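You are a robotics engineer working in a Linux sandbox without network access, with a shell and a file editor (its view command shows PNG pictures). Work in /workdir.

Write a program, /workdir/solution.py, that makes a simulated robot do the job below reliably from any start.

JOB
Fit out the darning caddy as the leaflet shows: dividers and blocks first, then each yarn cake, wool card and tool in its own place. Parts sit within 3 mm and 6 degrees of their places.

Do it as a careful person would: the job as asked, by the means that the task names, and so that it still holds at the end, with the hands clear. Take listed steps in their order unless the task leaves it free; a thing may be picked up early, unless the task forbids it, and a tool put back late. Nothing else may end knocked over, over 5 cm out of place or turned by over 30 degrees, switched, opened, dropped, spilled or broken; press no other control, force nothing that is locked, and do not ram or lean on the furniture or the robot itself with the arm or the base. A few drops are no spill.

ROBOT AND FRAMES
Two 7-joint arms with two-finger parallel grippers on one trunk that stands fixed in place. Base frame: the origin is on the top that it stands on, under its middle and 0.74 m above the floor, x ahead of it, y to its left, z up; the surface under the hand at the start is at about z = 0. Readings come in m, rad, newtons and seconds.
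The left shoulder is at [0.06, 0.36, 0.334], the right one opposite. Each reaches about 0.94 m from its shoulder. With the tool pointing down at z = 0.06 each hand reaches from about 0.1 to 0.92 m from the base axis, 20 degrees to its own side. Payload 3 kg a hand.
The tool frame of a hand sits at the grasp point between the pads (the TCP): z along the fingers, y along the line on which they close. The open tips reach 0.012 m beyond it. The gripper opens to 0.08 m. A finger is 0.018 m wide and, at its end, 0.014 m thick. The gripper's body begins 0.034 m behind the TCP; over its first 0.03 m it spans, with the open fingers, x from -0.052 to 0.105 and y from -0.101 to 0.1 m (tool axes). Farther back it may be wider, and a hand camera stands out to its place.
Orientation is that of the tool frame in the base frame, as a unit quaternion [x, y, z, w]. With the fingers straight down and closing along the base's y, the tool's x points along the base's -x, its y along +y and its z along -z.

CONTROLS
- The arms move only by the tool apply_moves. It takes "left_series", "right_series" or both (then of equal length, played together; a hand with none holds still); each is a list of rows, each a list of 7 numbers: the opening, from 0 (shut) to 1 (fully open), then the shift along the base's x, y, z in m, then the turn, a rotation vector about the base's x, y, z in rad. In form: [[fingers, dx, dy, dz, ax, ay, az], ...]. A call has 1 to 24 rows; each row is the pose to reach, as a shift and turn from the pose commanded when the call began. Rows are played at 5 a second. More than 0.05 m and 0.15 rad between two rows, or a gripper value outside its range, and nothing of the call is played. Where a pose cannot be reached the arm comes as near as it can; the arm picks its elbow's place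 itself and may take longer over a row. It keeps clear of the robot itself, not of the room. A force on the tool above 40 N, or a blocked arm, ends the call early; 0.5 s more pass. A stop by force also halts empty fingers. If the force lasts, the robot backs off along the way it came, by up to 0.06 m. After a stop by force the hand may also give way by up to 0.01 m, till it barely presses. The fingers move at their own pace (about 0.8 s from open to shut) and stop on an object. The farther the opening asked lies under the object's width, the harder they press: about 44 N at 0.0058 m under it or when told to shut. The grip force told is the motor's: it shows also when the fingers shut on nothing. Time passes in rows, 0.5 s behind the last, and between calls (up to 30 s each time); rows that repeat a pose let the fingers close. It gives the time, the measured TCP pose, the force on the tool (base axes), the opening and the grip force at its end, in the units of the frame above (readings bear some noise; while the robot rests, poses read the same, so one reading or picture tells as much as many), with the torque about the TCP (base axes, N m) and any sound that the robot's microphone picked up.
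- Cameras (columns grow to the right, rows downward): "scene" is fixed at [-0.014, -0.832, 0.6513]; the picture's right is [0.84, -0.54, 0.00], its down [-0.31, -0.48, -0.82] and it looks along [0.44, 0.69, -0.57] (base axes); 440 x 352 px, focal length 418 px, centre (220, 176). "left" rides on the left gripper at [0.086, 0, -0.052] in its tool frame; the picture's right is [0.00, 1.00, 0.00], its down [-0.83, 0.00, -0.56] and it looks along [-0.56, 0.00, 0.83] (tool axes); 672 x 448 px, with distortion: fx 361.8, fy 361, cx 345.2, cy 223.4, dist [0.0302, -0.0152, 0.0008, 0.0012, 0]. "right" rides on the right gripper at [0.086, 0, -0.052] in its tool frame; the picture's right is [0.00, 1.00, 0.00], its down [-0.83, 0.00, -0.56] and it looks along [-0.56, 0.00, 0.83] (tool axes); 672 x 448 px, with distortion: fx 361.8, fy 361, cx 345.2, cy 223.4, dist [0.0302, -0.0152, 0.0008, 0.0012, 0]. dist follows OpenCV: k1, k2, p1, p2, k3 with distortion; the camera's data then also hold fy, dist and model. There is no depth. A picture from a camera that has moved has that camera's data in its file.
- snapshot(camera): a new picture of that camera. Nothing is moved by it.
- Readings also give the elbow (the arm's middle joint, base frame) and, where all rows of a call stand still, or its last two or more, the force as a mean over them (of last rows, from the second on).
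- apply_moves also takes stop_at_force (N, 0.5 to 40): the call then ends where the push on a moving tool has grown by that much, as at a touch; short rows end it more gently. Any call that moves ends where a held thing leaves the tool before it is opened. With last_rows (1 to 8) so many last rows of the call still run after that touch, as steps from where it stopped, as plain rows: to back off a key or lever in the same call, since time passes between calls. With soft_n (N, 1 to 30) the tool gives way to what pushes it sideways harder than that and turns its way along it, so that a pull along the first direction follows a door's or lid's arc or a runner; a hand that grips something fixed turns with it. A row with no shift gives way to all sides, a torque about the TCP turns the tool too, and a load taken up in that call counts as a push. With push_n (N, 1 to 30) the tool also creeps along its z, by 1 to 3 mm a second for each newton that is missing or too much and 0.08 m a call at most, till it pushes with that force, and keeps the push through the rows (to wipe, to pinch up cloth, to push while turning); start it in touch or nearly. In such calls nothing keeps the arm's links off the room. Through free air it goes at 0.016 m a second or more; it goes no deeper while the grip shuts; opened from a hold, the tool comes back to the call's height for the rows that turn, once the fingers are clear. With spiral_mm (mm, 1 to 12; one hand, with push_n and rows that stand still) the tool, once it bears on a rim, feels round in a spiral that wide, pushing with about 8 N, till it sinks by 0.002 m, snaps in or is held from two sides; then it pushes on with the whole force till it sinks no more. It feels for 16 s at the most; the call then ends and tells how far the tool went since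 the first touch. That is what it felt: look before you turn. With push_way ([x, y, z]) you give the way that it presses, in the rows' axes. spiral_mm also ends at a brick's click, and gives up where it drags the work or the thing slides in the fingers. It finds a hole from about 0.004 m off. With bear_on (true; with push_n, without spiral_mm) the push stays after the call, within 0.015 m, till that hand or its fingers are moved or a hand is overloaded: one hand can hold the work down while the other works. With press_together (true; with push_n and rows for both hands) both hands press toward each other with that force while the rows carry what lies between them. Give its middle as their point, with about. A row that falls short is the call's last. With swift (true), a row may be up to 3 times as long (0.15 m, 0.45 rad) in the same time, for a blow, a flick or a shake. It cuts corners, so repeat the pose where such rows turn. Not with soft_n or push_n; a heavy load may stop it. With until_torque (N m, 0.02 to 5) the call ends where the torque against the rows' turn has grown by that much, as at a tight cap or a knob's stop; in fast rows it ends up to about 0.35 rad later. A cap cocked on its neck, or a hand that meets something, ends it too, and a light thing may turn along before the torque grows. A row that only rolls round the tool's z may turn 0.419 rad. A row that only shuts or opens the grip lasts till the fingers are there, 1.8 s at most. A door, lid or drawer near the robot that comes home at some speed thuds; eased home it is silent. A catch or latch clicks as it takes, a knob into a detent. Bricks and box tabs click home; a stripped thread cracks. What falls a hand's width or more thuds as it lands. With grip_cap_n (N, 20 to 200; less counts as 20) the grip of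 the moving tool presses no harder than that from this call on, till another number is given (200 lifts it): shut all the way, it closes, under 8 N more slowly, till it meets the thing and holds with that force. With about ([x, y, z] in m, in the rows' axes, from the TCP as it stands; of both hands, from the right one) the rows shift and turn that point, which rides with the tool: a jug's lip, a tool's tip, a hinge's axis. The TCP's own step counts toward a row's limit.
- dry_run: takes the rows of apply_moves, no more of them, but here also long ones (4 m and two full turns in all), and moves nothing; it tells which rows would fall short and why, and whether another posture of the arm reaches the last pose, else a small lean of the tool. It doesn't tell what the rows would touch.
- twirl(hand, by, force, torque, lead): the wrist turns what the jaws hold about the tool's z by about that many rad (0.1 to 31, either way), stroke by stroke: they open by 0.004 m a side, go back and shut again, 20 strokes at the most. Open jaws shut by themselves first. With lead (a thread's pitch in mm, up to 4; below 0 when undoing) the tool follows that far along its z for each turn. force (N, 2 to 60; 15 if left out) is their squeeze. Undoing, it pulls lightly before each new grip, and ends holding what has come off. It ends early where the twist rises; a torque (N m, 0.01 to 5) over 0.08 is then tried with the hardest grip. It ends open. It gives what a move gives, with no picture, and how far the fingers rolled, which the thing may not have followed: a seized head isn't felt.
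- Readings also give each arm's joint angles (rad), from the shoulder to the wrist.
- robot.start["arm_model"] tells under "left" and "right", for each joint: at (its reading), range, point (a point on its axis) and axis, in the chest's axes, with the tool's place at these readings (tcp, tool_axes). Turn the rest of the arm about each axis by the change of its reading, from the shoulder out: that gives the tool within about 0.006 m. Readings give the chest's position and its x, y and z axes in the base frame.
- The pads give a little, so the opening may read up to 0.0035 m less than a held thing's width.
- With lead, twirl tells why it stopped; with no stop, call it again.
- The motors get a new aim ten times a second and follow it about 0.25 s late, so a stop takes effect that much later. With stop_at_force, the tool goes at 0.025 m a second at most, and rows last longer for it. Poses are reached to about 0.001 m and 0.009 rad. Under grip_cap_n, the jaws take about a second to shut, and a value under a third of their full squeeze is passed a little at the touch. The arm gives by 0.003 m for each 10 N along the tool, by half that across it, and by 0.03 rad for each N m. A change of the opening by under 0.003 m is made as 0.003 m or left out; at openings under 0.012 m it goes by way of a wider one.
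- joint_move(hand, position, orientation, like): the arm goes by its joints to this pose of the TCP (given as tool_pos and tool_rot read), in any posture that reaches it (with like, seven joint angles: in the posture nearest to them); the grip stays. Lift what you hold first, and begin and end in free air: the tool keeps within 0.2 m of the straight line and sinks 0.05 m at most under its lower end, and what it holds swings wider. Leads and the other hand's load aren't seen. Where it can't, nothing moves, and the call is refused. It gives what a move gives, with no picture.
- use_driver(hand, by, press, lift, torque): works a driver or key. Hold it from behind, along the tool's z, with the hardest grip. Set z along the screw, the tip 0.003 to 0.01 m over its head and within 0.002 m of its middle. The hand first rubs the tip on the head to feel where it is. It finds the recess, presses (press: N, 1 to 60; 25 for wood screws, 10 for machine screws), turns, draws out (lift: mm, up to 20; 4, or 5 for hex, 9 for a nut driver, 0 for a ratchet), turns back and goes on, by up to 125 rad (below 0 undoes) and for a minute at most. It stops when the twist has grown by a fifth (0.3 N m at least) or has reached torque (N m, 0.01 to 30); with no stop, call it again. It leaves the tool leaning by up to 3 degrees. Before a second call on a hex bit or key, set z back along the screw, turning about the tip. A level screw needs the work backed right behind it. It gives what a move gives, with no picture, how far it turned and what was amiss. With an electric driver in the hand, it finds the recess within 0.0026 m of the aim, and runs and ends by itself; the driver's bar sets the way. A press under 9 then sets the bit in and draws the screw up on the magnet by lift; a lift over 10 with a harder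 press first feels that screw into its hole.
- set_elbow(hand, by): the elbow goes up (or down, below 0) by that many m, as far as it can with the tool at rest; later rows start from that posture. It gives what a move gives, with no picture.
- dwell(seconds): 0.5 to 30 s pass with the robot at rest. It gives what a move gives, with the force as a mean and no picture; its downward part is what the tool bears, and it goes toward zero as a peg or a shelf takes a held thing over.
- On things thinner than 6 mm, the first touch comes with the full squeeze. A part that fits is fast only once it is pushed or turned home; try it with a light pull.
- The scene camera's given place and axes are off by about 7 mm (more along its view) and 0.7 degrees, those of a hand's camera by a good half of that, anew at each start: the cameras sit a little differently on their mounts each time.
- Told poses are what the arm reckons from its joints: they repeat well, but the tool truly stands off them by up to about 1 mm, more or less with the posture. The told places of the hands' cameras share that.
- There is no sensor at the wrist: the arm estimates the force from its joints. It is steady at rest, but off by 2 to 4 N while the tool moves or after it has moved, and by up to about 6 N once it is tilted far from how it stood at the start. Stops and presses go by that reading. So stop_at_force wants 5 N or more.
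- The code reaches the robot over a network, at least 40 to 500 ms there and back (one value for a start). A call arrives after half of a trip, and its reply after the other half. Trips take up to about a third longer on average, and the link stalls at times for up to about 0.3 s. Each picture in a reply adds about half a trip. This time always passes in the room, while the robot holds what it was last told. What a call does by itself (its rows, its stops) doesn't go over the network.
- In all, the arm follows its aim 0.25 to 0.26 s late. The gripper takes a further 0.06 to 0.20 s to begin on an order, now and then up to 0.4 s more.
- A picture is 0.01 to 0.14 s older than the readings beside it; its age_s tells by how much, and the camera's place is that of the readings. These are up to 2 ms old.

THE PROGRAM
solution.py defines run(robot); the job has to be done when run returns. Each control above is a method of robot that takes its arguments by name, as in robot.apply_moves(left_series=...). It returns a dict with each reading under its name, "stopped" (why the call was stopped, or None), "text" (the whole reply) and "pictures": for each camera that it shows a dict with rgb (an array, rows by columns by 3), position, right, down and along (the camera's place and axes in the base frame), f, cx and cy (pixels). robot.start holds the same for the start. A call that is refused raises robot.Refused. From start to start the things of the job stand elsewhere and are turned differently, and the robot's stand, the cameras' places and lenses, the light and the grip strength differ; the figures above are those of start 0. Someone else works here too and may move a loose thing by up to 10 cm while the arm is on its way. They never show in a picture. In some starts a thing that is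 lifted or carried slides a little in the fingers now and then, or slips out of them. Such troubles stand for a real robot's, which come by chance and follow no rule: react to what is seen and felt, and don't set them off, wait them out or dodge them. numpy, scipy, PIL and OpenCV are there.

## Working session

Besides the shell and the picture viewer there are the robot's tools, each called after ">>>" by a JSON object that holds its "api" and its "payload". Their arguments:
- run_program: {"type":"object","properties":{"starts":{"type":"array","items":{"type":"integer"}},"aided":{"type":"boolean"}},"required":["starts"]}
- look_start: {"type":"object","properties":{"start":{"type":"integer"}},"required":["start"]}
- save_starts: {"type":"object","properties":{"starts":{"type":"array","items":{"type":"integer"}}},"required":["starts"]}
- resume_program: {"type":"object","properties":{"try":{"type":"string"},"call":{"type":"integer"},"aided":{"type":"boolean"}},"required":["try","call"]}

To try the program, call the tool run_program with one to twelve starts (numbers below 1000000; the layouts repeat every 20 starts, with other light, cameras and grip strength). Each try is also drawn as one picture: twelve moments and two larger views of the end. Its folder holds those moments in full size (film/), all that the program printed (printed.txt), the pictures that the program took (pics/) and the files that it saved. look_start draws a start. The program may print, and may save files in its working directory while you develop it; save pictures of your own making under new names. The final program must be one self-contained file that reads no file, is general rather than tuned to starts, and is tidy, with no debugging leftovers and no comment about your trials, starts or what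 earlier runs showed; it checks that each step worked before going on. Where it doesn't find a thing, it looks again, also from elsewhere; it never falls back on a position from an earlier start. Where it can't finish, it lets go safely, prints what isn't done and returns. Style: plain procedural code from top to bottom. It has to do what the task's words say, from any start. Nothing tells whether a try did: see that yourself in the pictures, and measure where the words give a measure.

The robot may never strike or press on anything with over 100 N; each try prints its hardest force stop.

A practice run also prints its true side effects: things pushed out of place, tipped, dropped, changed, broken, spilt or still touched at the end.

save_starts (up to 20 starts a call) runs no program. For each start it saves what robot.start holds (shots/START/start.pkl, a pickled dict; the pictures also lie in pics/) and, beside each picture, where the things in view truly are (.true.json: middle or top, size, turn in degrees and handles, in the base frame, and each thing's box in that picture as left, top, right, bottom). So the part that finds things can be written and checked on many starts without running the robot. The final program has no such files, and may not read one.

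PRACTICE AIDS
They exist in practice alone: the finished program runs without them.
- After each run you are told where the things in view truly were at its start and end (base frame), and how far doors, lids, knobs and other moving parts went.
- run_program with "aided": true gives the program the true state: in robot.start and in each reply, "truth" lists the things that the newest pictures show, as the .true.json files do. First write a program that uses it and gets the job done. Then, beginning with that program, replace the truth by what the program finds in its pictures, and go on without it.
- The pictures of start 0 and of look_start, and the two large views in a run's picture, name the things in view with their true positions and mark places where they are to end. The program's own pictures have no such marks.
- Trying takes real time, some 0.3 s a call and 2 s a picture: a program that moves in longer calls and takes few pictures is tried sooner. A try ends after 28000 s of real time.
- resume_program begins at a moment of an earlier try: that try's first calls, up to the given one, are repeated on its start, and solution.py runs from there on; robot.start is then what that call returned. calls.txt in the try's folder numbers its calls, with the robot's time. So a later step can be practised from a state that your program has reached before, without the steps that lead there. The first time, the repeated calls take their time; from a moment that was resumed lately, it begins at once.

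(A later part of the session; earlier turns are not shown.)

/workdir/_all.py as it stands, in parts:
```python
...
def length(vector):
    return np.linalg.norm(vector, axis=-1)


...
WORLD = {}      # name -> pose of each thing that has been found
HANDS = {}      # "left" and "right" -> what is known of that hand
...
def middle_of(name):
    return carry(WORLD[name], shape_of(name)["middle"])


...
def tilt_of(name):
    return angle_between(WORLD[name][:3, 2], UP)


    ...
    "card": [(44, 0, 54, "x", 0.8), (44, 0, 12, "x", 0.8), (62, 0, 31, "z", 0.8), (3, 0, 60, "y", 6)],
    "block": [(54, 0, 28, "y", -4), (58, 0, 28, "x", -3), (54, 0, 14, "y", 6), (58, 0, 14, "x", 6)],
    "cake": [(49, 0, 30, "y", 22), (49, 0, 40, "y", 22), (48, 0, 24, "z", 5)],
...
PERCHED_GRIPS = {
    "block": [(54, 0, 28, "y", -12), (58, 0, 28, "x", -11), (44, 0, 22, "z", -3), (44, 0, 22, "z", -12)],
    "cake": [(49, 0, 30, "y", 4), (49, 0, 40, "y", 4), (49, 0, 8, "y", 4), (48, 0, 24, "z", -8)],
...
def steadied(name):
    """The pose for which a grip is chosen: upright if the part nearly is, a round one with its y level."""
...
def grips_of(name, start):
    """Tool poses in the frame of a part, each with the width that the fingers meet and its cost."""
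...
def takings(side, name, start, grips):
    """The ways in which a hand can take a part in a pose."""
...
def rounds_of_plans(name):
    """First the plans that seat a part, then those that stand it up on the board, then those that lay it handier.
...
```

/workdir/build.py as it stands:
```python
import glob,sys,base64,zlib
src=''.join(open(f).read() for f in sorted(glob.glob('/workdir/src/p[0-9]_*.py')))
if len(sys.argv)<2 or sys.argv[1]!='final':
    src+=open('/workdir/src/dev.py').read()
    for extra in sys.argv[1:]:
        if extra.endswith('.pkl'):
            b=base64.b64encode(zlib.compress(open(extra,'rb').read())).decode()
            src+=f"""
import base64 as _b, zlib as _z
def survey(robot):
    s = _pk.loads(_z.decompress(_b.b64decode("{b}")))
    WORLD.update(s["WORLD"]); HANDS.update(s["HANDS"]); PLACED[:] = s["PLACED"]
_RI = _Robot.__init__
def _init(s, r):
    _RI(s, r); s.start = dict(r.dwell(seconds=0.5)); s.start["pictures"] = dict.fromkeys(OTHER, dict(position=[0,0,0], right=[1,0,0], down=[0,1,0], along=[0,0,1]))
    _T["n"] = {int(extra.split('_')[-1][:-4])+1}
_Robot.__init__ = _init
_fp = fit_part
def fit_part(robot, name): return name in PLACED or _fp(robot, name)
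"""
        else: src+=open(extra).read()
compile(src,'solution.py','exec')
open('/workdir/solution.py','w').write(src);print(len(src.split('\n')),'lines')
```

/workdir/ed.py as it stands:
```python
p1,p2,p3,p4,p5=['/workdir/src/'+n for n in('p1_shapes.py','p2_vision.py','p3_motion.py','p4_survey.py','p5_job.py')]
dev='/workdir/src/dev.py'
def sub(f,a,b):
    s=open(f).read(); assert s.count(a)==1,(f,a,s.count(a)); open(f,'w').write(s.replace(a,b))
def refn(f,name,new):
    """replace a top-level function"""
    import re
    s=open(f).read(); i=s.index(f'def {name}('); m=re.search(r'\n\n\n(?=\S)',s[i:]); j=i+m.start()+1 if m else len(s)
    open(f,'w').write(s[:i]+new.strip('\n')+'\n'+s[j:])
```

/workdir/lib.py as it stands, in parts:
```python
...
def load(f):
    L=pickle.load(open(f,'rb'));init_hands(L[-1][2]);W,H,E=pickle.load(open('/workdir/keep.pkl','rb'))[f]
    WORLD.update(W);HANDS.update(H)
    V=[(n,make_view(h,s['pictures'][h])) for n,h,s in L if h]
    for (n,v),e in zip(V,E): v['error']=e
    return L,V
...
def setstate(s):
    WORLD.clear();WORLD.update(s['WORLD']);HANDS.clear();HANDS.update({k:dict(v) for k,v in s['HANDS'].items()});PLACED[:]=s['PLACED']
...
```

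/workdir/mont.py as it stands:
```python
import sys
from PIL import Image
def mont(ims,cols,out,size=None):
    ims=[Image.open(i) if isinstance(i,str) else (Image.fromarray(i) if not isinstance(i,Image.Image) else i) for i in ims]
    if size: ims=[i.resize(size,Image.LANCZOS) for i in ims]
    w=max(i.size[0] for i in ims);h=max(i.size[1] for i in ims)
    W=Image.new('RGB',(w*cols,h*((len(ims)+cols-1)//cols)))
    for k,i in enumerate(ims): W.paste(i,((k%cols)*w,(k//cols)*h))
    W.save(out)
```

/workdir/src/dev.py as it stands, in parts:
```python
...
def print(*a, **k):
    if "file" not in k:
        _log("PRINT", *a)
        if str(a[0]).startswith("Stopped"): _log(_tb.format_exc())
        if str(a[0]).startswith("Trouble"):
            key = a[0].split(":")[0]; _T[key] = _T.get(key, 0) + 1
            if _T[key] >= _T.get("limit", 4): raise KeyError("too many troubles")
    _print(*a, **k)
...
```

```bash
cd /workdir && python3 - <<'E'
from ed import *
sub(p5,'''    "block": [(54, 0, 28, "y", -4), (58, 0, 28, "x", -3), (54, 0, 14, "y", 6), (58, 0, 14, "x", 6)],''','''    "block": [(54, 0, 28, "y", -4), (58, 0, 28, "x", -3), (54, 0, 14, "y", 6), (58, 0, 14, "x", 6),
              (44, 0, 22, "z", -3)],''')
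sub(p5,'''(58, 0, 28, "x", -11), (44, 0, 22, "z", -3), (44, 0, 22, "z", -12)],''','''(58, 0, 28, "x", -11), (44, 0, 22, "z", -12)],''')
E
cat > q3.py <<'E'
from lib import *
import collections
cases=pickle.load(open('cases_b.pkl','rb'))
for i in map(int,sys.argv[1:]):
    run,name,s=cases[i]; setstate(s); t=time.time()
    print(i,name,middle_of(name),[(n,round(length((middle_of(n)-middle_of(name))[:2]))) for n in WORLD if n!=name and length((middle_of(n)-middle_of(name))[:2])<110],'tilt',tilt_of(name).round())
    start=steadied(name); gr=grips_of(name,start)
    print('  takings',collections.Counter((k['side'],k['width']) for side in HANDS for k in takings(side,name,start,gr)))
    for pl in rounds_of_plans(name):
        print('  ',len(pl),round(time.time()-t),dict(collections.Counter((p['side'],p['width']) for p in pl)),round(pl[0]['cost'],1) if pl else '',flush=True)
        if len(pl)>50: break
E
(python3 q3.py 184 26 196 7 > o1.txt 2>&1 &); python3 q3.py 126 299 5 6 > o2.txt 2>&1; sleep 20; cat o1.txt o2.txt
```

```text
184 slotted block [481.59 151.29  38.  ] [('red cake', 69)] tilt 90.0
  takings Counter({('left', 44): 17, ('right', 44): 11})
   0 4 {} 
   223 54 {('right', 44): 99, ('left', 44): 124} 2.9
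26 slotted block [470.05  92.81  36.  ] [('red cake', 58)] tilt 90.0
  takings Counter({('left', 44): 14, ('right', 44): 10})
   0 3 {} 
   235 53 {('left', 44): 144, ('right', 44): 91} 3.0
196 slotted block [277.79  36.35  66.53] [('caddy', 73), ('board', 87), ('long divider', 73), ('left short divider', 46), ('right short divider', 101)] tilt 52.0
  takings Counter({('right', 54): 81, ('left', 54): 45, ('left', 58): 31, ('right', 58): 20, ('right', 44): 18, ('left', 44): 11})
   5101 36 {('right', 54): 2939, ('left', 54): 488, ('left', 58): 1047, ('right', 58): 627} 1.1
7 drilled block [252.65 -89.01  68.92] [('caddy', 79), ('board', 100), ('long divider', 79), ('left short divider', 103), ('right short divider', 60)] tilt 0.0
  takings Counter({('left', 54): 18, ('left', 58): 17, ('right', 54): 16, ('right', 58): 7})
   45 1 {('left', 58): 7, ('left', 54): 17, ('right', 58): 6, ('right', 54): 15} 1.6
   3620 4 {('left', 58): 1047, ('left', 54): 1068, ('right', 58): 491, ('right', 54): 1014} 0.5
126 slotted block [484.37  56.17  38.  ] [('board', 105), ('drilled block', 71)] tilt 90.0
  takings Counter({('right', 44): 15, ('left', 44): 13})
   0 3 {} 
   276 55 {('left', 44): 136, ('right', 44): 140} 2.1
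299 drilled block [ 472.98 -130.8    36.  ] [('pink card', 88)] tilt 90.0
  takings Counter({('left', 44): 26, ('right', 44): 26})
   0 5 {} 
   567 63 {('right', 44): 282, ('left', 44): 285} 2.0
5 drilled block [270.92 -88.29  68.59] [('caddy', 68), ('board', 86), ('long divider', 67), ('left short divider', 95), ('right short divider', 44)] tilt 34.0
  takings Counter({('left', 54): 77, ('right', 54): 77, ('right', 58): 71, ('left', 58): 41})
   186 6 {('right', 58): 21, ('left', 58): 30, ('left', 54): 74, ('right', 54): 61} 1.4
6 slotted block [267.01  32.2   66.95] [('caddy', 71), ('board', 91), ('long divider', 71), ('left short divider', 48), ('right short divider', 98)] tilt 48.0
  takings Counter({('right', 54): 76, ('right', 58): 55, ('left', 58): 51, ('left', 54): 42})
   246 9 {('right', 54): 125, ('right', 58): 35, ('left', 58): 27, ('left', 54): 59} 3.0
```

```bash
cd /workdir && python3 build.py final && python3 -m py_compile solution.py && diff final_051.py solution.py; awk 'length>120' solution.py | wc -l; cp solution.py final_054.py
```

```text
2136 lines
1505c1505,1506
<     "block": [(54, 0, 28, "y", -4), (58, 0, 28, "x", -3), (54, 0, 14, "y", 6), (58, 0, 14, "x", 6)],
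---
>     "block": [(54, 0, 28, "y", -4), (58, 0, 28, "x", -3), (54, 0, 14, "y", 6), (58, 0, 14, "x", 6),
>               (44, 0, 22, "z", -3)],
1509a1511,1515
> # More of these, taken less gladly, for parts that are perched on other things and leave the fingers little room.
> PERCHED_GRIPS = {
>     "block": [(54, 0, 28, "y", -12), (58, 0, 28, "x", -11), (44, 0, 22, "z", -12)],
>     "cake": [(49, 0, 30, "y", 4), (49, 0, 40, "y", 4), (49, 0, 8, "y", 4), (48, 0, 24, "z", -8)],
>     "mushroom": [(19, 0, 62, "y", 4), (19, 0, 72, "y", 4), (50, 0, 8, "y", 5)]}
1550c1556,1559
<         for (width, x, z, axis, depth), turn, pitch in itertools.product(LYING_GRIPS[kind], (0, 180), range(0, 360, 5)):
---
>         perched = carry(start, shape_of(name)["cloud"])[:, 2].min() > BOARD_TOP + 4
>         ways = [(*way, 0) for way in LYING_GRIPS[kind]]
>         ways += [(*way, 1.5) for way in PERCHED_GRIPS.get(kind, []) if perched]
>         for (width, x, z, axis, depth, dislike), turn, pitch in itertools.product(ways, (0, 180), range(0, 360, 5)):
1553c1562
<                 cost = 1.3 + tool[2, 2] + 4 * abs(tool[2, 1]) * (kind in ROUND)
---
>                 cost = dislike + 1.3 + tool[2, 2] + 4 * abs(tool[2, 1]) * (kind in ROUND)
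0
```

>>> {"api": "run_program", "payload": {"starts": [261,262,264,267,268,269], "aided": false}}

```text
start 261: the program ran to its end; ended at 1324 s after 758 calls; force stops 0; side effects: none; picture: runs/054_start261/film.png
truly, at the start (base frame, m): long divider middle [0.328, 0.26, 0.039], turned -90.0 degrees; short divider middle [0.29, 0.26, 0.038], turned -90.0 degrees; short divider middle [0.252, 0.26, 0.038], turned -90.0 degrees; yarn cake middle [0.433, 0.214, 0.033], turned 90.0 degrees; yarn cake middle [0.38, 0.375, 0.033], turned -131.0 degrees; yarn cake middle [0.425, 0.15, 0.033], turned -90.0 degrees; slotted block middle [0.445, 0.063, 0.031], turned 41.0 degrees; drilled block middle [0.454, -0.123, 0.031], turned -171.0 degrees; small darning mushroom middle [0.393, -0.427, 0.051], turned 132.0 degrees; darning wool card middle [0.424, -0.351, 0.044], turned -90.0 degrees; darning wool card middle [0.424, -0.219, 0.044], turned -90.0 degrees; darning wool card middle [0.424, -0.285, 0.044], turned -90.0 degrees; short loom pick middle [0.295, -0.336, 0.058], turned -90.0 degrees; short crochet hook middle [0.295, -0.204, 0.058], turned -90.0 degrees; latch hook middle [0.295, -0.292, 0.058], turned -90.0 degrees; needle case middle [0.295, -0.248, 0.05], turned -90.0 degrees
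truly, at the end (base frame, m): long divider middle [0.305, -0.03, 0.043], turned -90.0 degrees; short divider middle [0.305, 0.0, 0.042], turned -180.0 degrees; short divider middle [0.305, -0.06, 0.042], turned 0.0 degrees; yarn cake middle [0.337, 0.03, 0.041], turned 15.0 degrees; yarn cake middle [0.338, -0.03, 0.041], turned 63.0 degrees; yarn cake middle [0.337, -0.089, 0.041], turned -53.0 degrees; slotted block middle [0.274, 0.031, 0.039], turned 90.0 degrees; drilled block middle [0.272, -0.091, 0.039], turned -90.0 degrees; small darning mushroom middle [0.273, -0.03, 0.059], turned -56.0 degrees; darning wool card middle [0.253, 0.031, 0.072], turned -90.0 degrees; darning wool card middle [0.272, 0.031, 0.072], turned -90.0 degrees; darning wool card middle [0.292, 0.031, 0.072], turned -90.0 degrees; short loom pick middle [0.286, -0.104, 0.08], turned -89.0 degrees; short crochet hook middle [0.258, -0.078, 0.08], turned -91.0 degrees; latch hook middle [0.258, -0.104, 0.08], turned -91.0 degrees; needle case middle [0.286, -0.078, 0.072], turned -90.0 degrees
All parts are in their places.

start 262: the program ran to its end; ended at 1563 s after 720 calls; force stops 0; side effects: none; picture: runs/054_start262/film.png
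truly, at the start (base frame, m): long divider middle [0.328, 0.26, 0.039], turned -90.0 degrees; short divider middle [0.29, 0.26, 0.038], turned -90.0 degrees; short divider middle [0.252, 0.26, 0.038], turned -90.0 degrees; yarn cake middle [0.484, 0.305, 0.033], turned 158.0 degrees; yarn cake middle [0.49, 0.381, 0.033], turned -18.0 degrees; yarn cake middle [0.41, 0.143, 0.033], turned -112.0 degrees; slotted block middle [0.422, 0.056, 0.031], turned -83.0 degrees; drilled block middle [0.452, -0.127, 0.031], turned -144.0 degrees; small darning mushroom middle [0.382, -0.438, 0.051], turned 100.0 degrees; darning wool card middle [0.423, -0.351, 0.044], turned -90.0 degrees; darning wool card middle [0.423, -0.219, 0.044], turned -90.0 degrees; darning wool card middle [0.423, -0.285, 0.044], turned -90.0 degrees; short loom pick middle [0.295, -0.336, 0.058], turned -90.0 degrees; short crochet hook middle [0.295, -0.204, 0.058], turned -90.0 degrees; latch hook middle [0.295, -0.292, 0.058], turned -90.0 degrees; needle case middle [0.295, -0.248, 0.05], turned -90.0 degrees
truly, at the end (base frame, m): long divider middle [0.305, -0.03, 0.043], turned -90.0 degrees; short divider middle [0.305, 0.0, 0.042], turned -180.0 degrees; short divider middle [0.305, -0.06, 0.042], turned -180.0 degrees; yarn cake middle [0.335, 0.03, 0.041], turned 70.0 degrees; yarn cake middle [0.336, -0.03, 0.041], turned -145.0 degrees; yarn cake middle [0.336, -0.09, 0.041], turned -74.0 degrees; slotted block middle [0.272, 0.03, 0.039], turned -89.0 degrees; drilled block middle [0.273, -0.09, 0.039], turned -89.0 degrees; small darning mushroom middle [0.272, -0.03, 0.059], turned -87.0 degrees; darning wool card middle [0.254, 0.03, 0.072], turned -89.0 degrees; darning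 wool card middle [0.271, 0.03, 0.072], turned -89.0 degrees; darning wool card middle [0.292, 0.031, 0.072], turned -89.0 degrees; short loom pick middle [0.287, -0.103, 0.08], turned -90.0 degrees; short crochet hook middle [0.259, -0.078, 0.08], turned -89.0 degrees; latch hook middle [0.259, -0.103, 0.08], turned -90.0 degrees; needle case middle [0.286, -0.077, 0.072], turned -89.0 degrees
All parts are in their places.

start 264: the program ran to its end; ended at 1458 s after 683 calls; force stops 0; side effects: none; picture: runs/054_start264/film.png
truly, at the start (base frame, m): long divider middle [0.378, 0.31, 0.039], turned -90.0 degrees; short divider middle [0.34, 0.31, 0.038], turned -90.0 degrees; short divider middle [0.302, 0.31, 0.038], turned -90.0 degrees; yarn cake middle [0.509, 0.271, 0.033], turned -16.0 degrees; yarn cake middle [0.418, 0.454, 0.033], turned -9.0 degrees; yarn cake middle [0.492, -0.087, 0.033], turned -153.0 degrees; slotted block middle [0.5, 0.07, 0.031], turned -90.0 degrees; drilled block middle [0.471, -0.008, 0.031], turned -179.0 degrees; small darning mushroom middle [0.345, -0.412, 0.051], turned 167.0 degrees; darning wool card middle [0.474, -0.301, 0.044], turned -90.0 degrees; darning wool card middle [0.474, -0.169, 0.044], turned -90.0 degrees; darning wool card middle [0.474, -0.235, 0.044], turned -90.0 degrees; short loom pick middle [0.345, -0.286, 0.058], turned -90.0 degrees; short crochet hook middle [0.345, -0.154, 0.058], turned -90.0 degrees; latch hook middle [0.345, -0.242, 0.058], turned -90.0 degrees; needle case middle [0.345, -0.198, 0.05], turned -90.0 degrees
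truly, at the end (base frame, m): long divider middle [0.355, 0.02, 0.043], turned -90.0 degrees; short divider middle [0.355, -0.01, 0.042], turned 0.0 degrees; short divider middle [0.354, 0.05, 0.042], turned -180.0 degrees; yarn cake middle [0.386, 0.08, 0.041], turned -99.0 degrees; yarn cake middle [0.387, 0.019, 0.041], turned -114.0 degrees; yarn cake middle [0.387, -0.039, 0.041], turned -86.0 degrees; slotted block middle [0.323, 0.079, 0.039], turned -90.0 degrees; drilled block middle [0.323, -0.04, 0.039], turned -90.0 degrees; small darning mushroom middle [0.323, 0.021, 0.059], turned -28.0 degrees; darning wool card middle [0.305, 0.079, 0.072], turned -90.0 degrees; darning wool card middle [0.321, 0.079, 0.072], turned -90.0 degrees; darning wool card middle [0.343, 0.08, 0.072], turned -90.0 degrees; short loom pick middle [0.338, -0.052, 0.08], turned -90.0 degrees; short crochet hook middle [0.31, -0.026, 0.08], turned -89.0 degrees; latch hook middle [0.31, -0.053, 0.08], turned -90.0 degrees; needle case middle [0.337, -0.026, 0.072], turned -90.0 degrees
All parts are in their places.

start 267: the program ran to its end; ended at 1519 s after 744 calls; force stops 0; side effects: none; picture: runs/054_start267/film.png
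truly, at the start (base frame, m): long divider middle [0.328, 0.26, 0.039], turned -90.0 degrees; short divider middle [0.29, 0.26, 0.038], turned -90.0 degrees; short divider middle [0.252, 0.26, 0.038], turned -90.0 degrees; yarn cake middle [0.497, 0.379, 0.033], turned -63.0 degrees; yarn cake middle [0.455, 0.295, 0.033], turned 159.0 degrees; yarn cake middle [0.453, 0.161, 0.033], turned -121.0 degrees; slotted block middle [0.471, 0.084, 0.031], turned -83.0 degrees; drilled block middle [0.433, -0.065, 0.031], turned 89.0 degrees; small darning mushroom middle [0.504, -0.388, 0.051], turned -19.0 degrees; darning wool card middle [0.424, -0.351, 0.044], turned -90.0 degrees; darning wool card middle [0.424, -0.219, 0.044], turned -90.0 degrees; darning wool card middle [0.424, -0.285, 0.044], turned -90.0 degrees; short loom pick middle [0.295, -0.336, 0.058], turned -90.0 degrees; short crochet hook middle [0.295, -0.204, 0.058], turned -90.0 degrees; latch hook middle [0.295, -0.292, 0.058], turned -90.0 degrees; needle case middle [0.295, -0.248, 0.05], turned -90.0 degrees
truly, at the end (base frame, m): long divider middle [0.305, -0.03, 0.043], turned -90.0 degrees; short divider middle [0.305, 0.0, 0.042], turned 180.0 degrees; short divider middle [0.305, -0.06, 0.042], turned 0.0 degrees; yarn cake middle [0.336, 0.03, 0.041], turned -162.0 degrees; yarn cake middle [0.336, -0.03, 0.041], turned 39.0 degrees; yarn cake middle [0.337, -0.09, 0.041], turned -91.0 degrees; slotted block middle [0.273, 0.03, 0.039], turned -90.0 degrees; drilled block middle [0.273, -0.091, 0.039], turned -90.0 degrees; small darning mushroom middle [0.274, -0.031, 0.059], turned 118.0 degrees; darning wool card middle [0.255, 0.03, 0.072], turned -90.0 degrees; darning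 wool card middle [0.274, 0.03, 0.072], turned -90.0 degrees; darning wool card middle [0.292, 0.029, 0.072], turned -90.0 degrees; short loom pick middle [0.288, -0.104, 0.08], turned -90.0 degrees; short crochet hook middle [0.259, -0.078, 0.08], turned -91.0 degrees; latch hook middle [0.259, -0.104, 0.08], turned -90.0 degrees; needle case middle [0.287, -0.078, 0.072], turned -90.0 degrees
All parts are in their places.

start 268: the program ran to its end; ended at 1339 s after 745 calls; force stops 0; side effects: none; picture: runs/054_start268/film.png
truly, at the start (base frame, m): long divider middle [0.378, 0.36, 0.039], turned -90.0 degrees; short divider middle [0.34, 0.36, 0.038], turned -90.0 degrees; short divider middle [0.302, 0.36, 0.038], turned -90.0 degrees; yarn cake middle [0.463, 0.403, 0.033], turned 159.0 degrees; yarn cake middle [0.557, 0.353, 0.033], turned 14.0 degrees; yarn cake middle [0.506, 0.273, 0.033], turned -155.0 degrees; slotted block middle [0.527, 0.136, 0.031], turned -8.0 degrees; drilled block middle [0.508, 0.027, 0.031], turned -143.0 degrees; small darning mushroom middle [0.453, -0.452, 0.017], turned -47.0 degrees; darning wool card middle [0.474, -0.251, 0.044], turned -90.0 degrees; darning wool card middle [0.474, -0.119, 0.044], turned -90.0 degrees; darning wool card middle [0.474, -0.185, 0.044], turned -90.0 degrees; short loom pick middle [0.345, -0.236, 0.058], turned -90.0 degrees; short crochet hook middle [0.345, -0.104, 0.058], turned -90.0 degrees; latch hook middle [0.345, -0.192, 0.058], turned -90.0 degrees; needle case middle [0.345, -0.148, 0.05], turned -90.0 degrees
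truly, at the end (base frame, m): long divider middle [0.355, 0.07, 0.043], turned -90.0 degrees; short divider middle [0.355, 0.04, 0.042], turned -180.0 degrees; short divider middle [0.355, 0.1, 0.042], turned -180.0 degrees; yarn cake middle [0.387, 0.13, 0.041], turned 53.0 degrees; yarn cake middle [0.387, 0.07, 0.041], turned 44.0 degrees; yarn cake middle [0.387, 0.009, 0.041], turned -135.0 degrees; slotted block middle [0.323, 0.13, 0.039], turned -90.0 degrees; drilled block middle [0.323, 0.01, 0.039], turned -89.0 degrees; small darning mushroom middle [0.323, 0.07, 0.059], turned 86.0 degrees; darning wool card middle [0.303, 0.13, 0.072], turned -90.0 degrees; darning wool card middle [0.324, 0.13, 0.072], turned -90.0 degrees; darning wool card middle [0.343, 0.131, 0.072], turned -90.0 degrees; short loom pick middle [0.337, -0.003, 0.08], turned -90.0 degrees; short crochet hook middle [0.309, 0.023, 0.08], turned -90.0 degrees; latch hook middle [0.309, -0.003, 0.08], turned -89.0 degrees; needle case middle [0.337, 0.023, 0.072], turned -90.0 degrees
All parts are in their places.

start 269: the program ran to its end; ended at 1369 s after 730 calls; force stops 0; side effects: none; picture: runs/054_start269/film.png
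truly, at the start (base frame, m): long divider middle [0.378, 0.31, 0.039], turned -90.0 degrees; short divider middle [0.34, 0.31, 0.038], turned -90.0 degrees; short divider middle [0.302, 0.31, 0.038], turned -90.0 degrees; yarn cake middle [0.439, 0.281, 0.033], turned -146.0 degrees; yarn cake middle [0.515, 0.378, 0.033], turned -132.0 degrees; yarn cake middle [0.465, 0.19, 0.033], turned -22.0 degrees; slotted block middle [0.473, 0.111, 0.031], turned 167.0 degrees; drilled block middle [0.486, -0.015, 0.031], turned 10.0 degrees; small darning mushroom middle [0.363, -0.374, 0.051], turned 144.0 degrees; darning wool card middle [0.473, -0.301, 0.044], turned -90.0 degrees; darning wool card middle [0.473, -0.169, 0.044], turned -90.0 degrees; darning wool card middle [0.473, -0.235, 0.044], turned -90.0 degrees; short loom pick middle [0.345, -0.286, 0.058], turned -90.0 degrees; short crochet hook middle [0.345, -0.154, 0.058], turned -90.0 degrees; latch hook middle [0.345, -0.242, 0.058], turned -90.0 degrees; needle case middle [0.345, -0.198, 0.05], turned -90.0 degrees
truly, at the end (base frame, m): long divider middle [0.355, 0.019, 0.043], turned -90.0 degrees; short divider middle [0.355, 0.05, 0.042], turned -180.0 degrees; short divider middle [0.355, -0.01, 0.042], turned 180.0 degrees; yarn cake middle [0.387, 0.08, 0.041], turned 131.0 degrees; yarn cake middle [0.387, 0.019, 0.041], turned 101.0 degrees; yarn cake middle [0.387, -0.04, 0.041], turned 8.0 degrees; slotted block middle [0.322, 0.08, 0.039], turned 90.0 degrees; drilled block middle [0.323, -0.04, 0.039], turned -90.0 degrees; small darning mushroom middle [0.323, 0.02, 0.059], turned -58.0 degrees; darning wool card middle [0.305, 0.08, 0.072], turned -91.0 degrees; darning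 wool card middle [0.324, 0.08, 0.072], turned -90.0 degrees; darning wool card middle [0.342, 0.08, 0.072], turned -91.0 degrees; short loom pick middle [0.337, -0.053, 0.08], turned -90.0 degrees; short crochet hook middle [0.309, -0.028, 0.08], turned -89.0 degrees; latch hook middle [0.31, -0.053, 0.08], turned -90.0 degrees; needle case middle [0.338, -0.027, 0.072], turned -90.0 degrees
All parts are in their places.
```

>>> {"api": "run_program", "payload": {"starts": [270,271,273,275,276,278], "aided": false}}

```text
start 270: the program ran to its end; ended at 1341 s after 702 calls; force stops 0; side effects: none; picture: runs/055_start270/film.png
truly, at the start (base frame, m): long divider middle [0.378, 0.36, 0.039], turned -90.0 degrees; short divider middle [0.34, 0.36, 0.038], turned -90.0 degrees; short divider middle [0.302, 0.36, 0.038], turned -90.0 degrees; yarn cake middle [0.447, 0.331, 0.033], turned 25.0 degrees; yarn cake middle [0.507, 0.475, 0.033], turned 94.0 degrees; yarn cake middle [0.476, 0.217, 0.033], turned 165.0 degrees; slotted block middle [0.494, 0.137, 0.031], turned -25.0 degrees; drilled block middle [0.512, 0.011, 0.031], turned 149.0 degrees; darning wool card middle [0.473, -0.251, 0.044], turned -90.0 degrees; darning wool card middle [0.473, -0.119, 0.044], turned -90.0 degrees; darning wool card middle [0.473, -0.185, 0.044], turned -90.0 degrees; short loom pick middle [0.345, -0.236, 0.058], turned -90.0 degrees; short crochet hook middle [0.345, -0.104, 0.058], turned -90.0 degrees; latch hook middle [0.345, -0.192, 0.058], turned -90.0 degrees; needle case middle [0.345, -0.148, 0.05], turned -90.0 degrees; card stand middle [0.475, -0.185, 0.021], turned -90.0 degrees
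truly, at the end (base frame, m): long divider middle [0.355, 0.07, 0.043], turned -90.0 degrees; short divider middle [0.355, 0.04, 0.042], turned -180.0 degrees; short divider middle [0.355, 0.1, 0.042], turned -180.0 degrees; yarn cake middle [0.387, 0.13, 0.041], turned -64.0 degrees; yarn cake middle [0.388, 0.07, 0.041], turned 27.0 degrees; yarn cake middle [0.388, 0.01, 0.041], turned -167.0 degrees; slotted block middle [0.324, 0.131, 0.039], turned -90.0 degrees; drilled block middle [0.324, 0.009, 0.039], turned -90.0 degrees; small darning mushroom middle [0.323, 0.07, 0.059], turned 151.0 degrees; darning wool card middle [0.304, 0.131, 0.072], turned -90.0 degrees; darning wool card middle [0.323, 0.131, 0.072], turned -90.0 degrees; darning wool card middle [0.344, 0.131, 0.072], turned -90.0 degrees; short loom pick middle [0.338, -0.004, 0.08], turned -90.0 degrees; short crochet hook middle [0.311, 0.022, 0.08], turned -90.0 degrees; latch hook middle [0.31, -0.003, 0.08], turned -90.0 degrees; needle case middle [0.339, 0.022, 0.072], turned -90.0 degrees
All parts are in their places.

start 271: the program ran to its end; ended at 1330 s after 725 calls; force stops 0; side effects: none; picture: runs/055_start271/film.png
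truly, at the start (base frame, m): long divider middle [0.378, 0.36, 0.039], turned -90.0 degrees; short divider middle [0.34, 0.36, 0.038], turned -90.0 degrees; short divider middle [0.302, 0.36, 0.038], turned -90.0 degrees; yarn cake middle [0.481, 0.489, 0.033], turned -55.0 degrees; yarn cake middle [0.561, 0.387, 0.033], turned 32.0 degrees; yarn cake middle [0.533, 0.232, 0.033], turned 31.0 degrees; slotted block middle [0.526, 0.146, 0.031], turned 35.0 degrees; drilled block middle [0.527, 0.037, 0.031], turned 74.0 degrees; small darning mushroom middle [0.46, -0.37, 0.051], turned 85.0 degrees; darning wool card middle [0.474, -0.251, 0.044], turned -90.0 degrees; darning wool card middle [0.474, -0.119, 0.044], turned -90.0 degrees; darning wool card middle [0.474, -0.185, 0.044], turned -90.0 degrees; short loom pick middle [0.345, -0.236, 0.058], turned -90.0 degrees; short crochet hook middle [0.345, -0.104, 0.058], turned -90.0 degrees; latch hook middle [0.345, -0.192, 0.058], turned -90.0 degrees; needle case middle [0.345, -0.148, 0.05], turned -90.0 degrees
truly, at the end (base frame, m): long divider middle [0.356, 0.071, 0.043], turned -89.0 degrees; short divider middle [0.356, 0.041, 0.042], turned -180.0 degrees; short divider middle [0.355, 0.1, 0.042], turned -180.0 degrees; yarn cake middle [0.387, 0.131, 0.041], turned -123.0 degrees; yarn cake middle [0.388, 0.071, 0.041], turned 62.0 degrees; yarn cake middle [0.389, 0.011, 0.041], turned 53.0 degrees; slotted block middle [0.323, 0.13, 0.039], turned 91.0 degrees; drilled block middle [0.324, 0.011, 0.039], turned -90.0 degrees; small darning mushroom middle [0.325, 0.07, 0.059], turned -143.0 degrees; darning wool card middle [0.304, 0.129, 0.072], turned -89.0 degrees; darning wool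 card middle [0.324, 0.13, 0.072], turned -89.0 degrees; darning wool card middle [0.343, 0.13, 0.072], turned -89.0 degrees; short loom pick middle [0.338, -0.002, 0.08], turned -90.0 degrees; short crochet hook middle [0.31, 0.024, 0.08], turned -91.0 degrees; latch hook middle [0.31, -0.002, 0.08], turned -89.0 degrees; needle case middle [0.338, 0.024, 0.072], turned -91.0 degrees
All parts are in their places.

start 273: the program ran to its end; ended at 1546 s after 709 calls; force stops 0; side effects: none; picture: runs/055_start273/film.png
truly, at the start (base frame, m): long divider middle [0.378, 0.31, 0.039], turned -90.0 degrees; short divider middle [0.34, 0.31, 0.038], turned -90.0 degrees; yarn cake middle [0.508, 0.278, 0.033], turned 150.0 degrees; yarn cake middle [0.5, 0.384, 0.033], turned 38.0 degrees; yarn cake middle [0.494, 0.195, 0.033], turned 59.0 degrees; slotted block middle [0.488, 0.106, 0.031], turned -32.0 degrees; drilled block middle [0.509, -0.055, 0.031], turned 76.0 degrees; small darning mushroom middle [0.443, -0.42, 0.051], turned -26.0 degrees; darning wool card middle [0.473, -0.301, 0.044], turned -90.0 degrees; darning wool card middle [0.473, -0.169, 0.044], turned -90.0 degrees; darning wool card middle [0.473, -0.235, 0.044], turned -90.0 degrees; short loom pick middle [0.345, -0.286, 0.058], turned -90.0 degrees; short crochet hook middle [0.345, -0.154, 0.058], turned -90.0 degrees; latch hook middle [0.345, -0.242, 0.058], turned -90.0 degrees; needle case middle [0.345, -0.198, 0.05], turned -90.0 degrees; card stand middle [0.475, -0.235, 0.021], turned -90.0 degrees
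truly, at the end (base frame, m): long divider middle [0.355, 0.019, 0.043], turned -90.0 degrees; short divider middle [0.356, -0.011, 0.042], turned 0.0 degrees; short divider middle [0.355, 0.049, 0.042], turned -180.0 degrees; yarn cake middle [0.386, 0.078, 0.041], turned 68.0 degrees; yarn cake middle [0.387, 0.019, 0.041], turned -90.0 degrees; yarn cake middle [0.387, -0.041, 0.041], turned 89.0 degrees; slotted block middle [0.323, 0.079, 0.039], turned -89.0 degrees; drilled block middle [0.324, -0.042, 0.039], turned -89.0 degrees; small darning mushroom middle [0.323, 0.018, 0.059], turned 118.0 degrees; darning wool card middle [0.305, 0.079, 0.072], turned -90.0 degrees; darning wool card middle [0.324, 0.078, 0.072], turned -89.0 degrees; darning wool card middle [0.343, 0.08, 0.072], turned -90.0 degrees; short loom pick middle [0.339, -0.054, 0.08], turned -90.0 degrees; short crochet hook middle [0.31, -0.029, 0.08], turned -89.0 degrees; latch hook middle [0.311, -0.054, 0.08], turned -90.0 degrees; needle case middle [0.338, -0.028, 0.072], turned -90.0 degrees
All parts are in their places.

start 275: the program ran to its end; ended at 1262 s after 730 calls; force stops 0; side effects: none; picture: runs/055_start275/film.png
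truly, at the start (base frame, m): long divider middle [0.378, 0.26, 0.039], turned -90.0 degrees; short divider middle [0.34, 0.26, 0.038], turned -90.0 degrees; short divider middle [0.302, 0.26, 0.038], turned -90.0 degrees; yarn cake middle [0.545, 0.353, 0.033], turned -23.0 degrees; yarn cake middle [0.479, 0.235, 0.033], turned -23.0 degrees; yarn cake middle [0.446, 0.123, 0.033], turned -161.0 degrees; slotted block middle [0.506, -0.004, 0.031], turned 81.0 degrees; drilled block middle [0.5, -0.08, 0.031], turned -90.0 degrees; small darning mushroom middle [0.48, -0.434, 0.051], turned -154.0 degrees; darning wool card middle [0.474, -0.351, 0.044], turned -90.0 degrees; darning wool card middle [0.474, -0.219, 0.044], turned -90.0 degrees; darning wool card middle [0.474, -0.285, 0.044], turned -90.0 degrees; short loom pick middle [0.345, -0.336, 0.058], turned -90.0 degrees; short crochet hook middle [0.345, -0.204, 0.058], turned -90.0 degrees; latch hook middle [0.345, -0.292, 0.058], turned -90.0 degrees; needle case middle [0.345, -0.248, 0.05], turned -90.0 degrees
truly, at the end (base frame, m): long divider middle [0.355, -0.03, 0.043], turned -90.0 degrees; short divider middle [0.355, 0.0, 0.042], turned -180.0 degrees; short divider middle [0.354, -0.059, 0.042], turned 180.0 degrees; yarn cake middle [0.387, 0.03, 0.041], turned -120.0 degrees; yarn cake middle [0.387, -0.03, 0.041], turned -136.0 degrees; yarn cake middle [0.386, -0.09, 0.041], turned -123.0 degrees; slotted block middle [0.323, 0.029, 0.039], turned 90.0 degrees; drilled block middle [0.323, -0.09, 0.039], turned -90.0 degrees; small darning mushroom middle [0.323, -0.03, 0.059], turned -13.0 degrees; darning wool card middle [0.305, 0.029, 0.072], turned -90.0 degrees; darning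 wool card middle [0.321, 0.029, 0.072], turned -90.0 degrees; darning wool card middle [0.34, 0.03, 0.072], turned -90.0 degrees; short loom pick middle [0.337, -0.103, 0.08], turned -90.0 degrees; short crochet hook middle [0.31, -0.076, 0.08], turned -90.0 degrees; latch hook middle [0.31, -0.102, 0.08], turned -91.0 degrees; needle case middle [0.337, -0.077, 0.072], turned -90.0 degrees
All parts are in their places.

start 276: the program ran to its end; ended at 1520 s after 715 calls; force stops 0; side effects: none; picture: runs/055_start276/film.png
truly, at the start (base frame, m): long divider middle [0.378, 0.31, 0.039], turned -90.0 degrees; short divider middle [0.34, 0.31, 0.038], turned -90.0 degrees; short divider middle [0.302, 0.31, 0.038], turned -90.0 degrees; yarn cake middle [0.559, 0.323, 0.033], turned 80.0 degrees; yarn cake middle [0.506, 0.41, 0.033], turned -132.0 degrees; yarn cake middle [0.421, 0.166, 0.033], turned 116.0 degrees; slotted block middle [0.502, 0.228, 0.031], turned 170.0 degrees; drilled block middle [0.508, -0.082, 0.031], turned 25.0 degrees; small darning mushroom middle [0.384, -0.426, 0.051], turned 1.0 degrees; darning wool card middle [0.473, -0.301, 0.044], turned -90.0 degrees; darning wool card middle [0.473, -0.169, 0.044], turned -90.0 degrees; darning wool card middle [0.473, -0.235, 0.044], turned -90.0 degrees; short loom pick middle [0.345, -0.286, 0.058], turned -90.0 degrees; short crochet hook middle [0.345, -0.154, 0.058], turned -90.0 degrees; latch hook middle [0.345, -0.242, 0.058], turned -90.0 degrees; needle case middle [0.345, -0.198, 0.05], turned -90.0 degrees
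truly, at the end (base frame, m): long divider middle [0.355, 0.02, 0.043], turned -90.0 degrees; short divider middle [0.355, -0.01, 0.042], turned -180.0 degrees; short divider middle [0.355, 0.05, 0.042], turned 180.0 degrees; yarn cake middle [0.387, 0.079, 0.041], turned -17.0 degrees; yarn cake middle [0.386, 0.02, 0.041], turned 93.0 degrees; yarn cake middle [0.387, -0.04, 0.041], turned 154.0 degrees; slotted block middle [0.323, 0.08, 0.039], turned 90.0 degrees; drilled block middle [0.323, -0.04, 0.039], turned -90.0 degrees; small darning mushroom middle [0.323, 0.021, 0.059], turned 172.0 degrees; darning wool card middle [0.305, 0.08, 0.072], turned -90.0 degrees; darning wool card middle [0.321, 0.08, 0.072], turned -90.0 degrees; darning wool card middle [0.34, 0.08, 0.072], turned -90.0 degrees; short loom pick middle [0.337, -0.052, 0.08], turned -90.0 degrees; short crochet hook middle [0.308, -0.026, 0.08], turned -90.0 degrees; latch hook middle [0.309, -0.052, 0.08], turned -89.0 degrees; needle case middle [0.336, -0.026, 0.072], turned -90.0 degrees
All parts are in their places.

start 278: the program ran to its end; ended at 1353 s after 702 calls; force stops 0; side effects: none; picture: runs/055_start278/film.png
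truly, at the start (base frame, m): long divider middle [0.378, 0.21, 0.039], turned -90.0 degrees; short divider middle [0.34, 0.21, 0.038], turned -90.0 degrees; yarn cake middle [0.521, 0.243, 0.033], turned 129.0 degrees; yarn cake middle [0.454, 0.36, 0.033], turned -91.0 degrees; yarn cake middle [0.5, 0.112, 0.033], turned -173.0 degrees; slotted block middle [0.535, 0.011, 0.031], turned 180.0 degrees; drilled block middle [0.504, -0.16, 0.031], turned -178.0 degrees; small darning mushroom middle [0.442, -0.523, 0.051], turned -135.0 degrees; darning wool card middle [0.473, -0.401, 0.044], turned -90.0 degrees; darning wool card middle [0.473, -0.269, 0.044], turned -90.0 degrees; darning wool card middle [0.473, -0.335, 0.044], turned -90.0 degrees; short loom pick middle [0.345, -0.386, 0.058], turned -90.0 degrees; short crochet hook middle [0.345, -0.254, 0.058], turned -90.0 degrees; latch hook middle [0.345, -0.342, 0.058], turned -90.0 degrees; needle case middle [0.345, -0.298, 0.05], turned -90.0 degrees; caddy leaflet middle [0.679, -0.059, 0.133], turned -89.0 degrees
truly, at the end (base frame, m): long divider middle [0.355, -0.08, 0.043], turned -90.0 degrees; short divider middle [0.355, -0.05, 0.042], turned 0.0 degrees; short divider middle [0.356, -0.11, 0.042], turned -180.0 degrees; yarn cake middle [0.387, -0.021, 0.041], turned 50.0 degrees; yarn cake middle [0.387, -0.079, 0.041], turned 166.0 degrees; yarn cake middle [0.386, -0.139, 0.041], turned -120.0 degrees; slotted block middle [0.323, -0.02, 0.039], turned -90.0 degrees; drilled block middle [0.323, -0.139, 0.039], turned -91.0 degrees; small darning mushroom middle [0.323, -0.08, 0.059], turned 15.0 degrees; darning wool card middle [0.305, -0.02, 0.072], turned -90.0 degrees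; darning wool card middle [0.321, -0.02, 0.072], turned -90.0 degrees; darning wool card middle [0.341, -0.019, 0.072], turned -90.0 degrees; short loom pick middle [0.337, -0.153, 0.08], turned -90.0 degrees; short crochet hook middle [0.309, -0.126, 0.08], turned -90.0 degrees; latch hook middle [0.309, -0.152, 0.08], turned -91.0 degrees; needle case middle [0.337, -0.127, 0.072], turned -90.0 degrees
All parts are in their places.
```

```bash
cd /workdir && cmp solution.py runs/055_start278/solution.py && cmp solution.py runs/054_start261/solution.py && echo same && grep -c "open(\|pickle\|imwrite\|truth" solution.py; cat runs/05[45]_start*/printed.txt | sort | uniq -c; python3 - <<'E'
import cv2,glob,numpy as np
ims=[]
for r in ('054_start268','055_start278'):
    fs=sorted(glob.glob(f'runs/{r}/pics/*.png'),key=lambda f:(int(f.split('/')[-1].split('_')[0])))[-2:]
    ims.append(np.hstack([cv2.imread(f)[::-1,::-1] for f in fs]))
cv2.imwrite('v/a.png',np.vstack(ims))
E
```

```text
same
0
     12 All parts are in their places.
```

View /workdir/v/a.png

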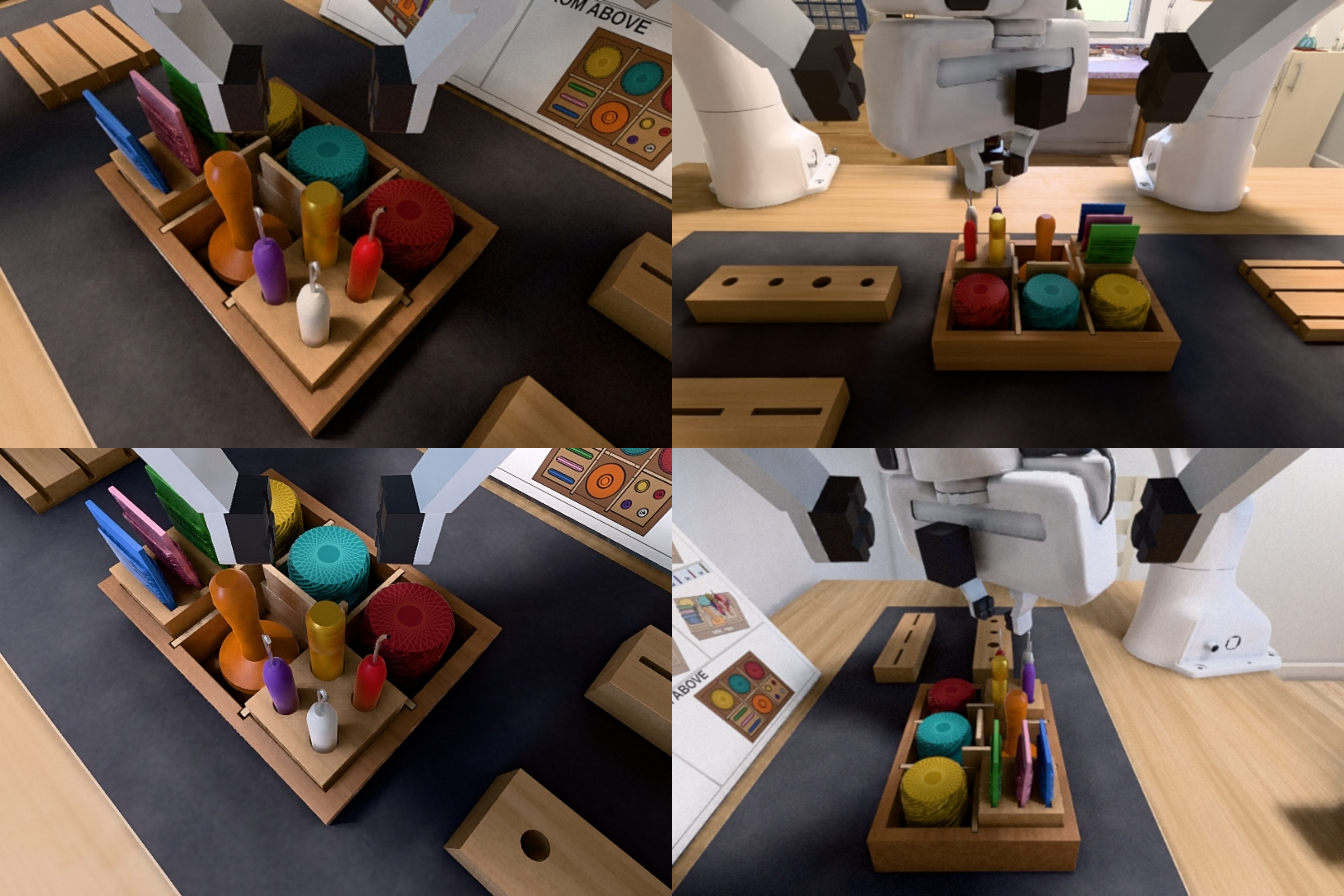

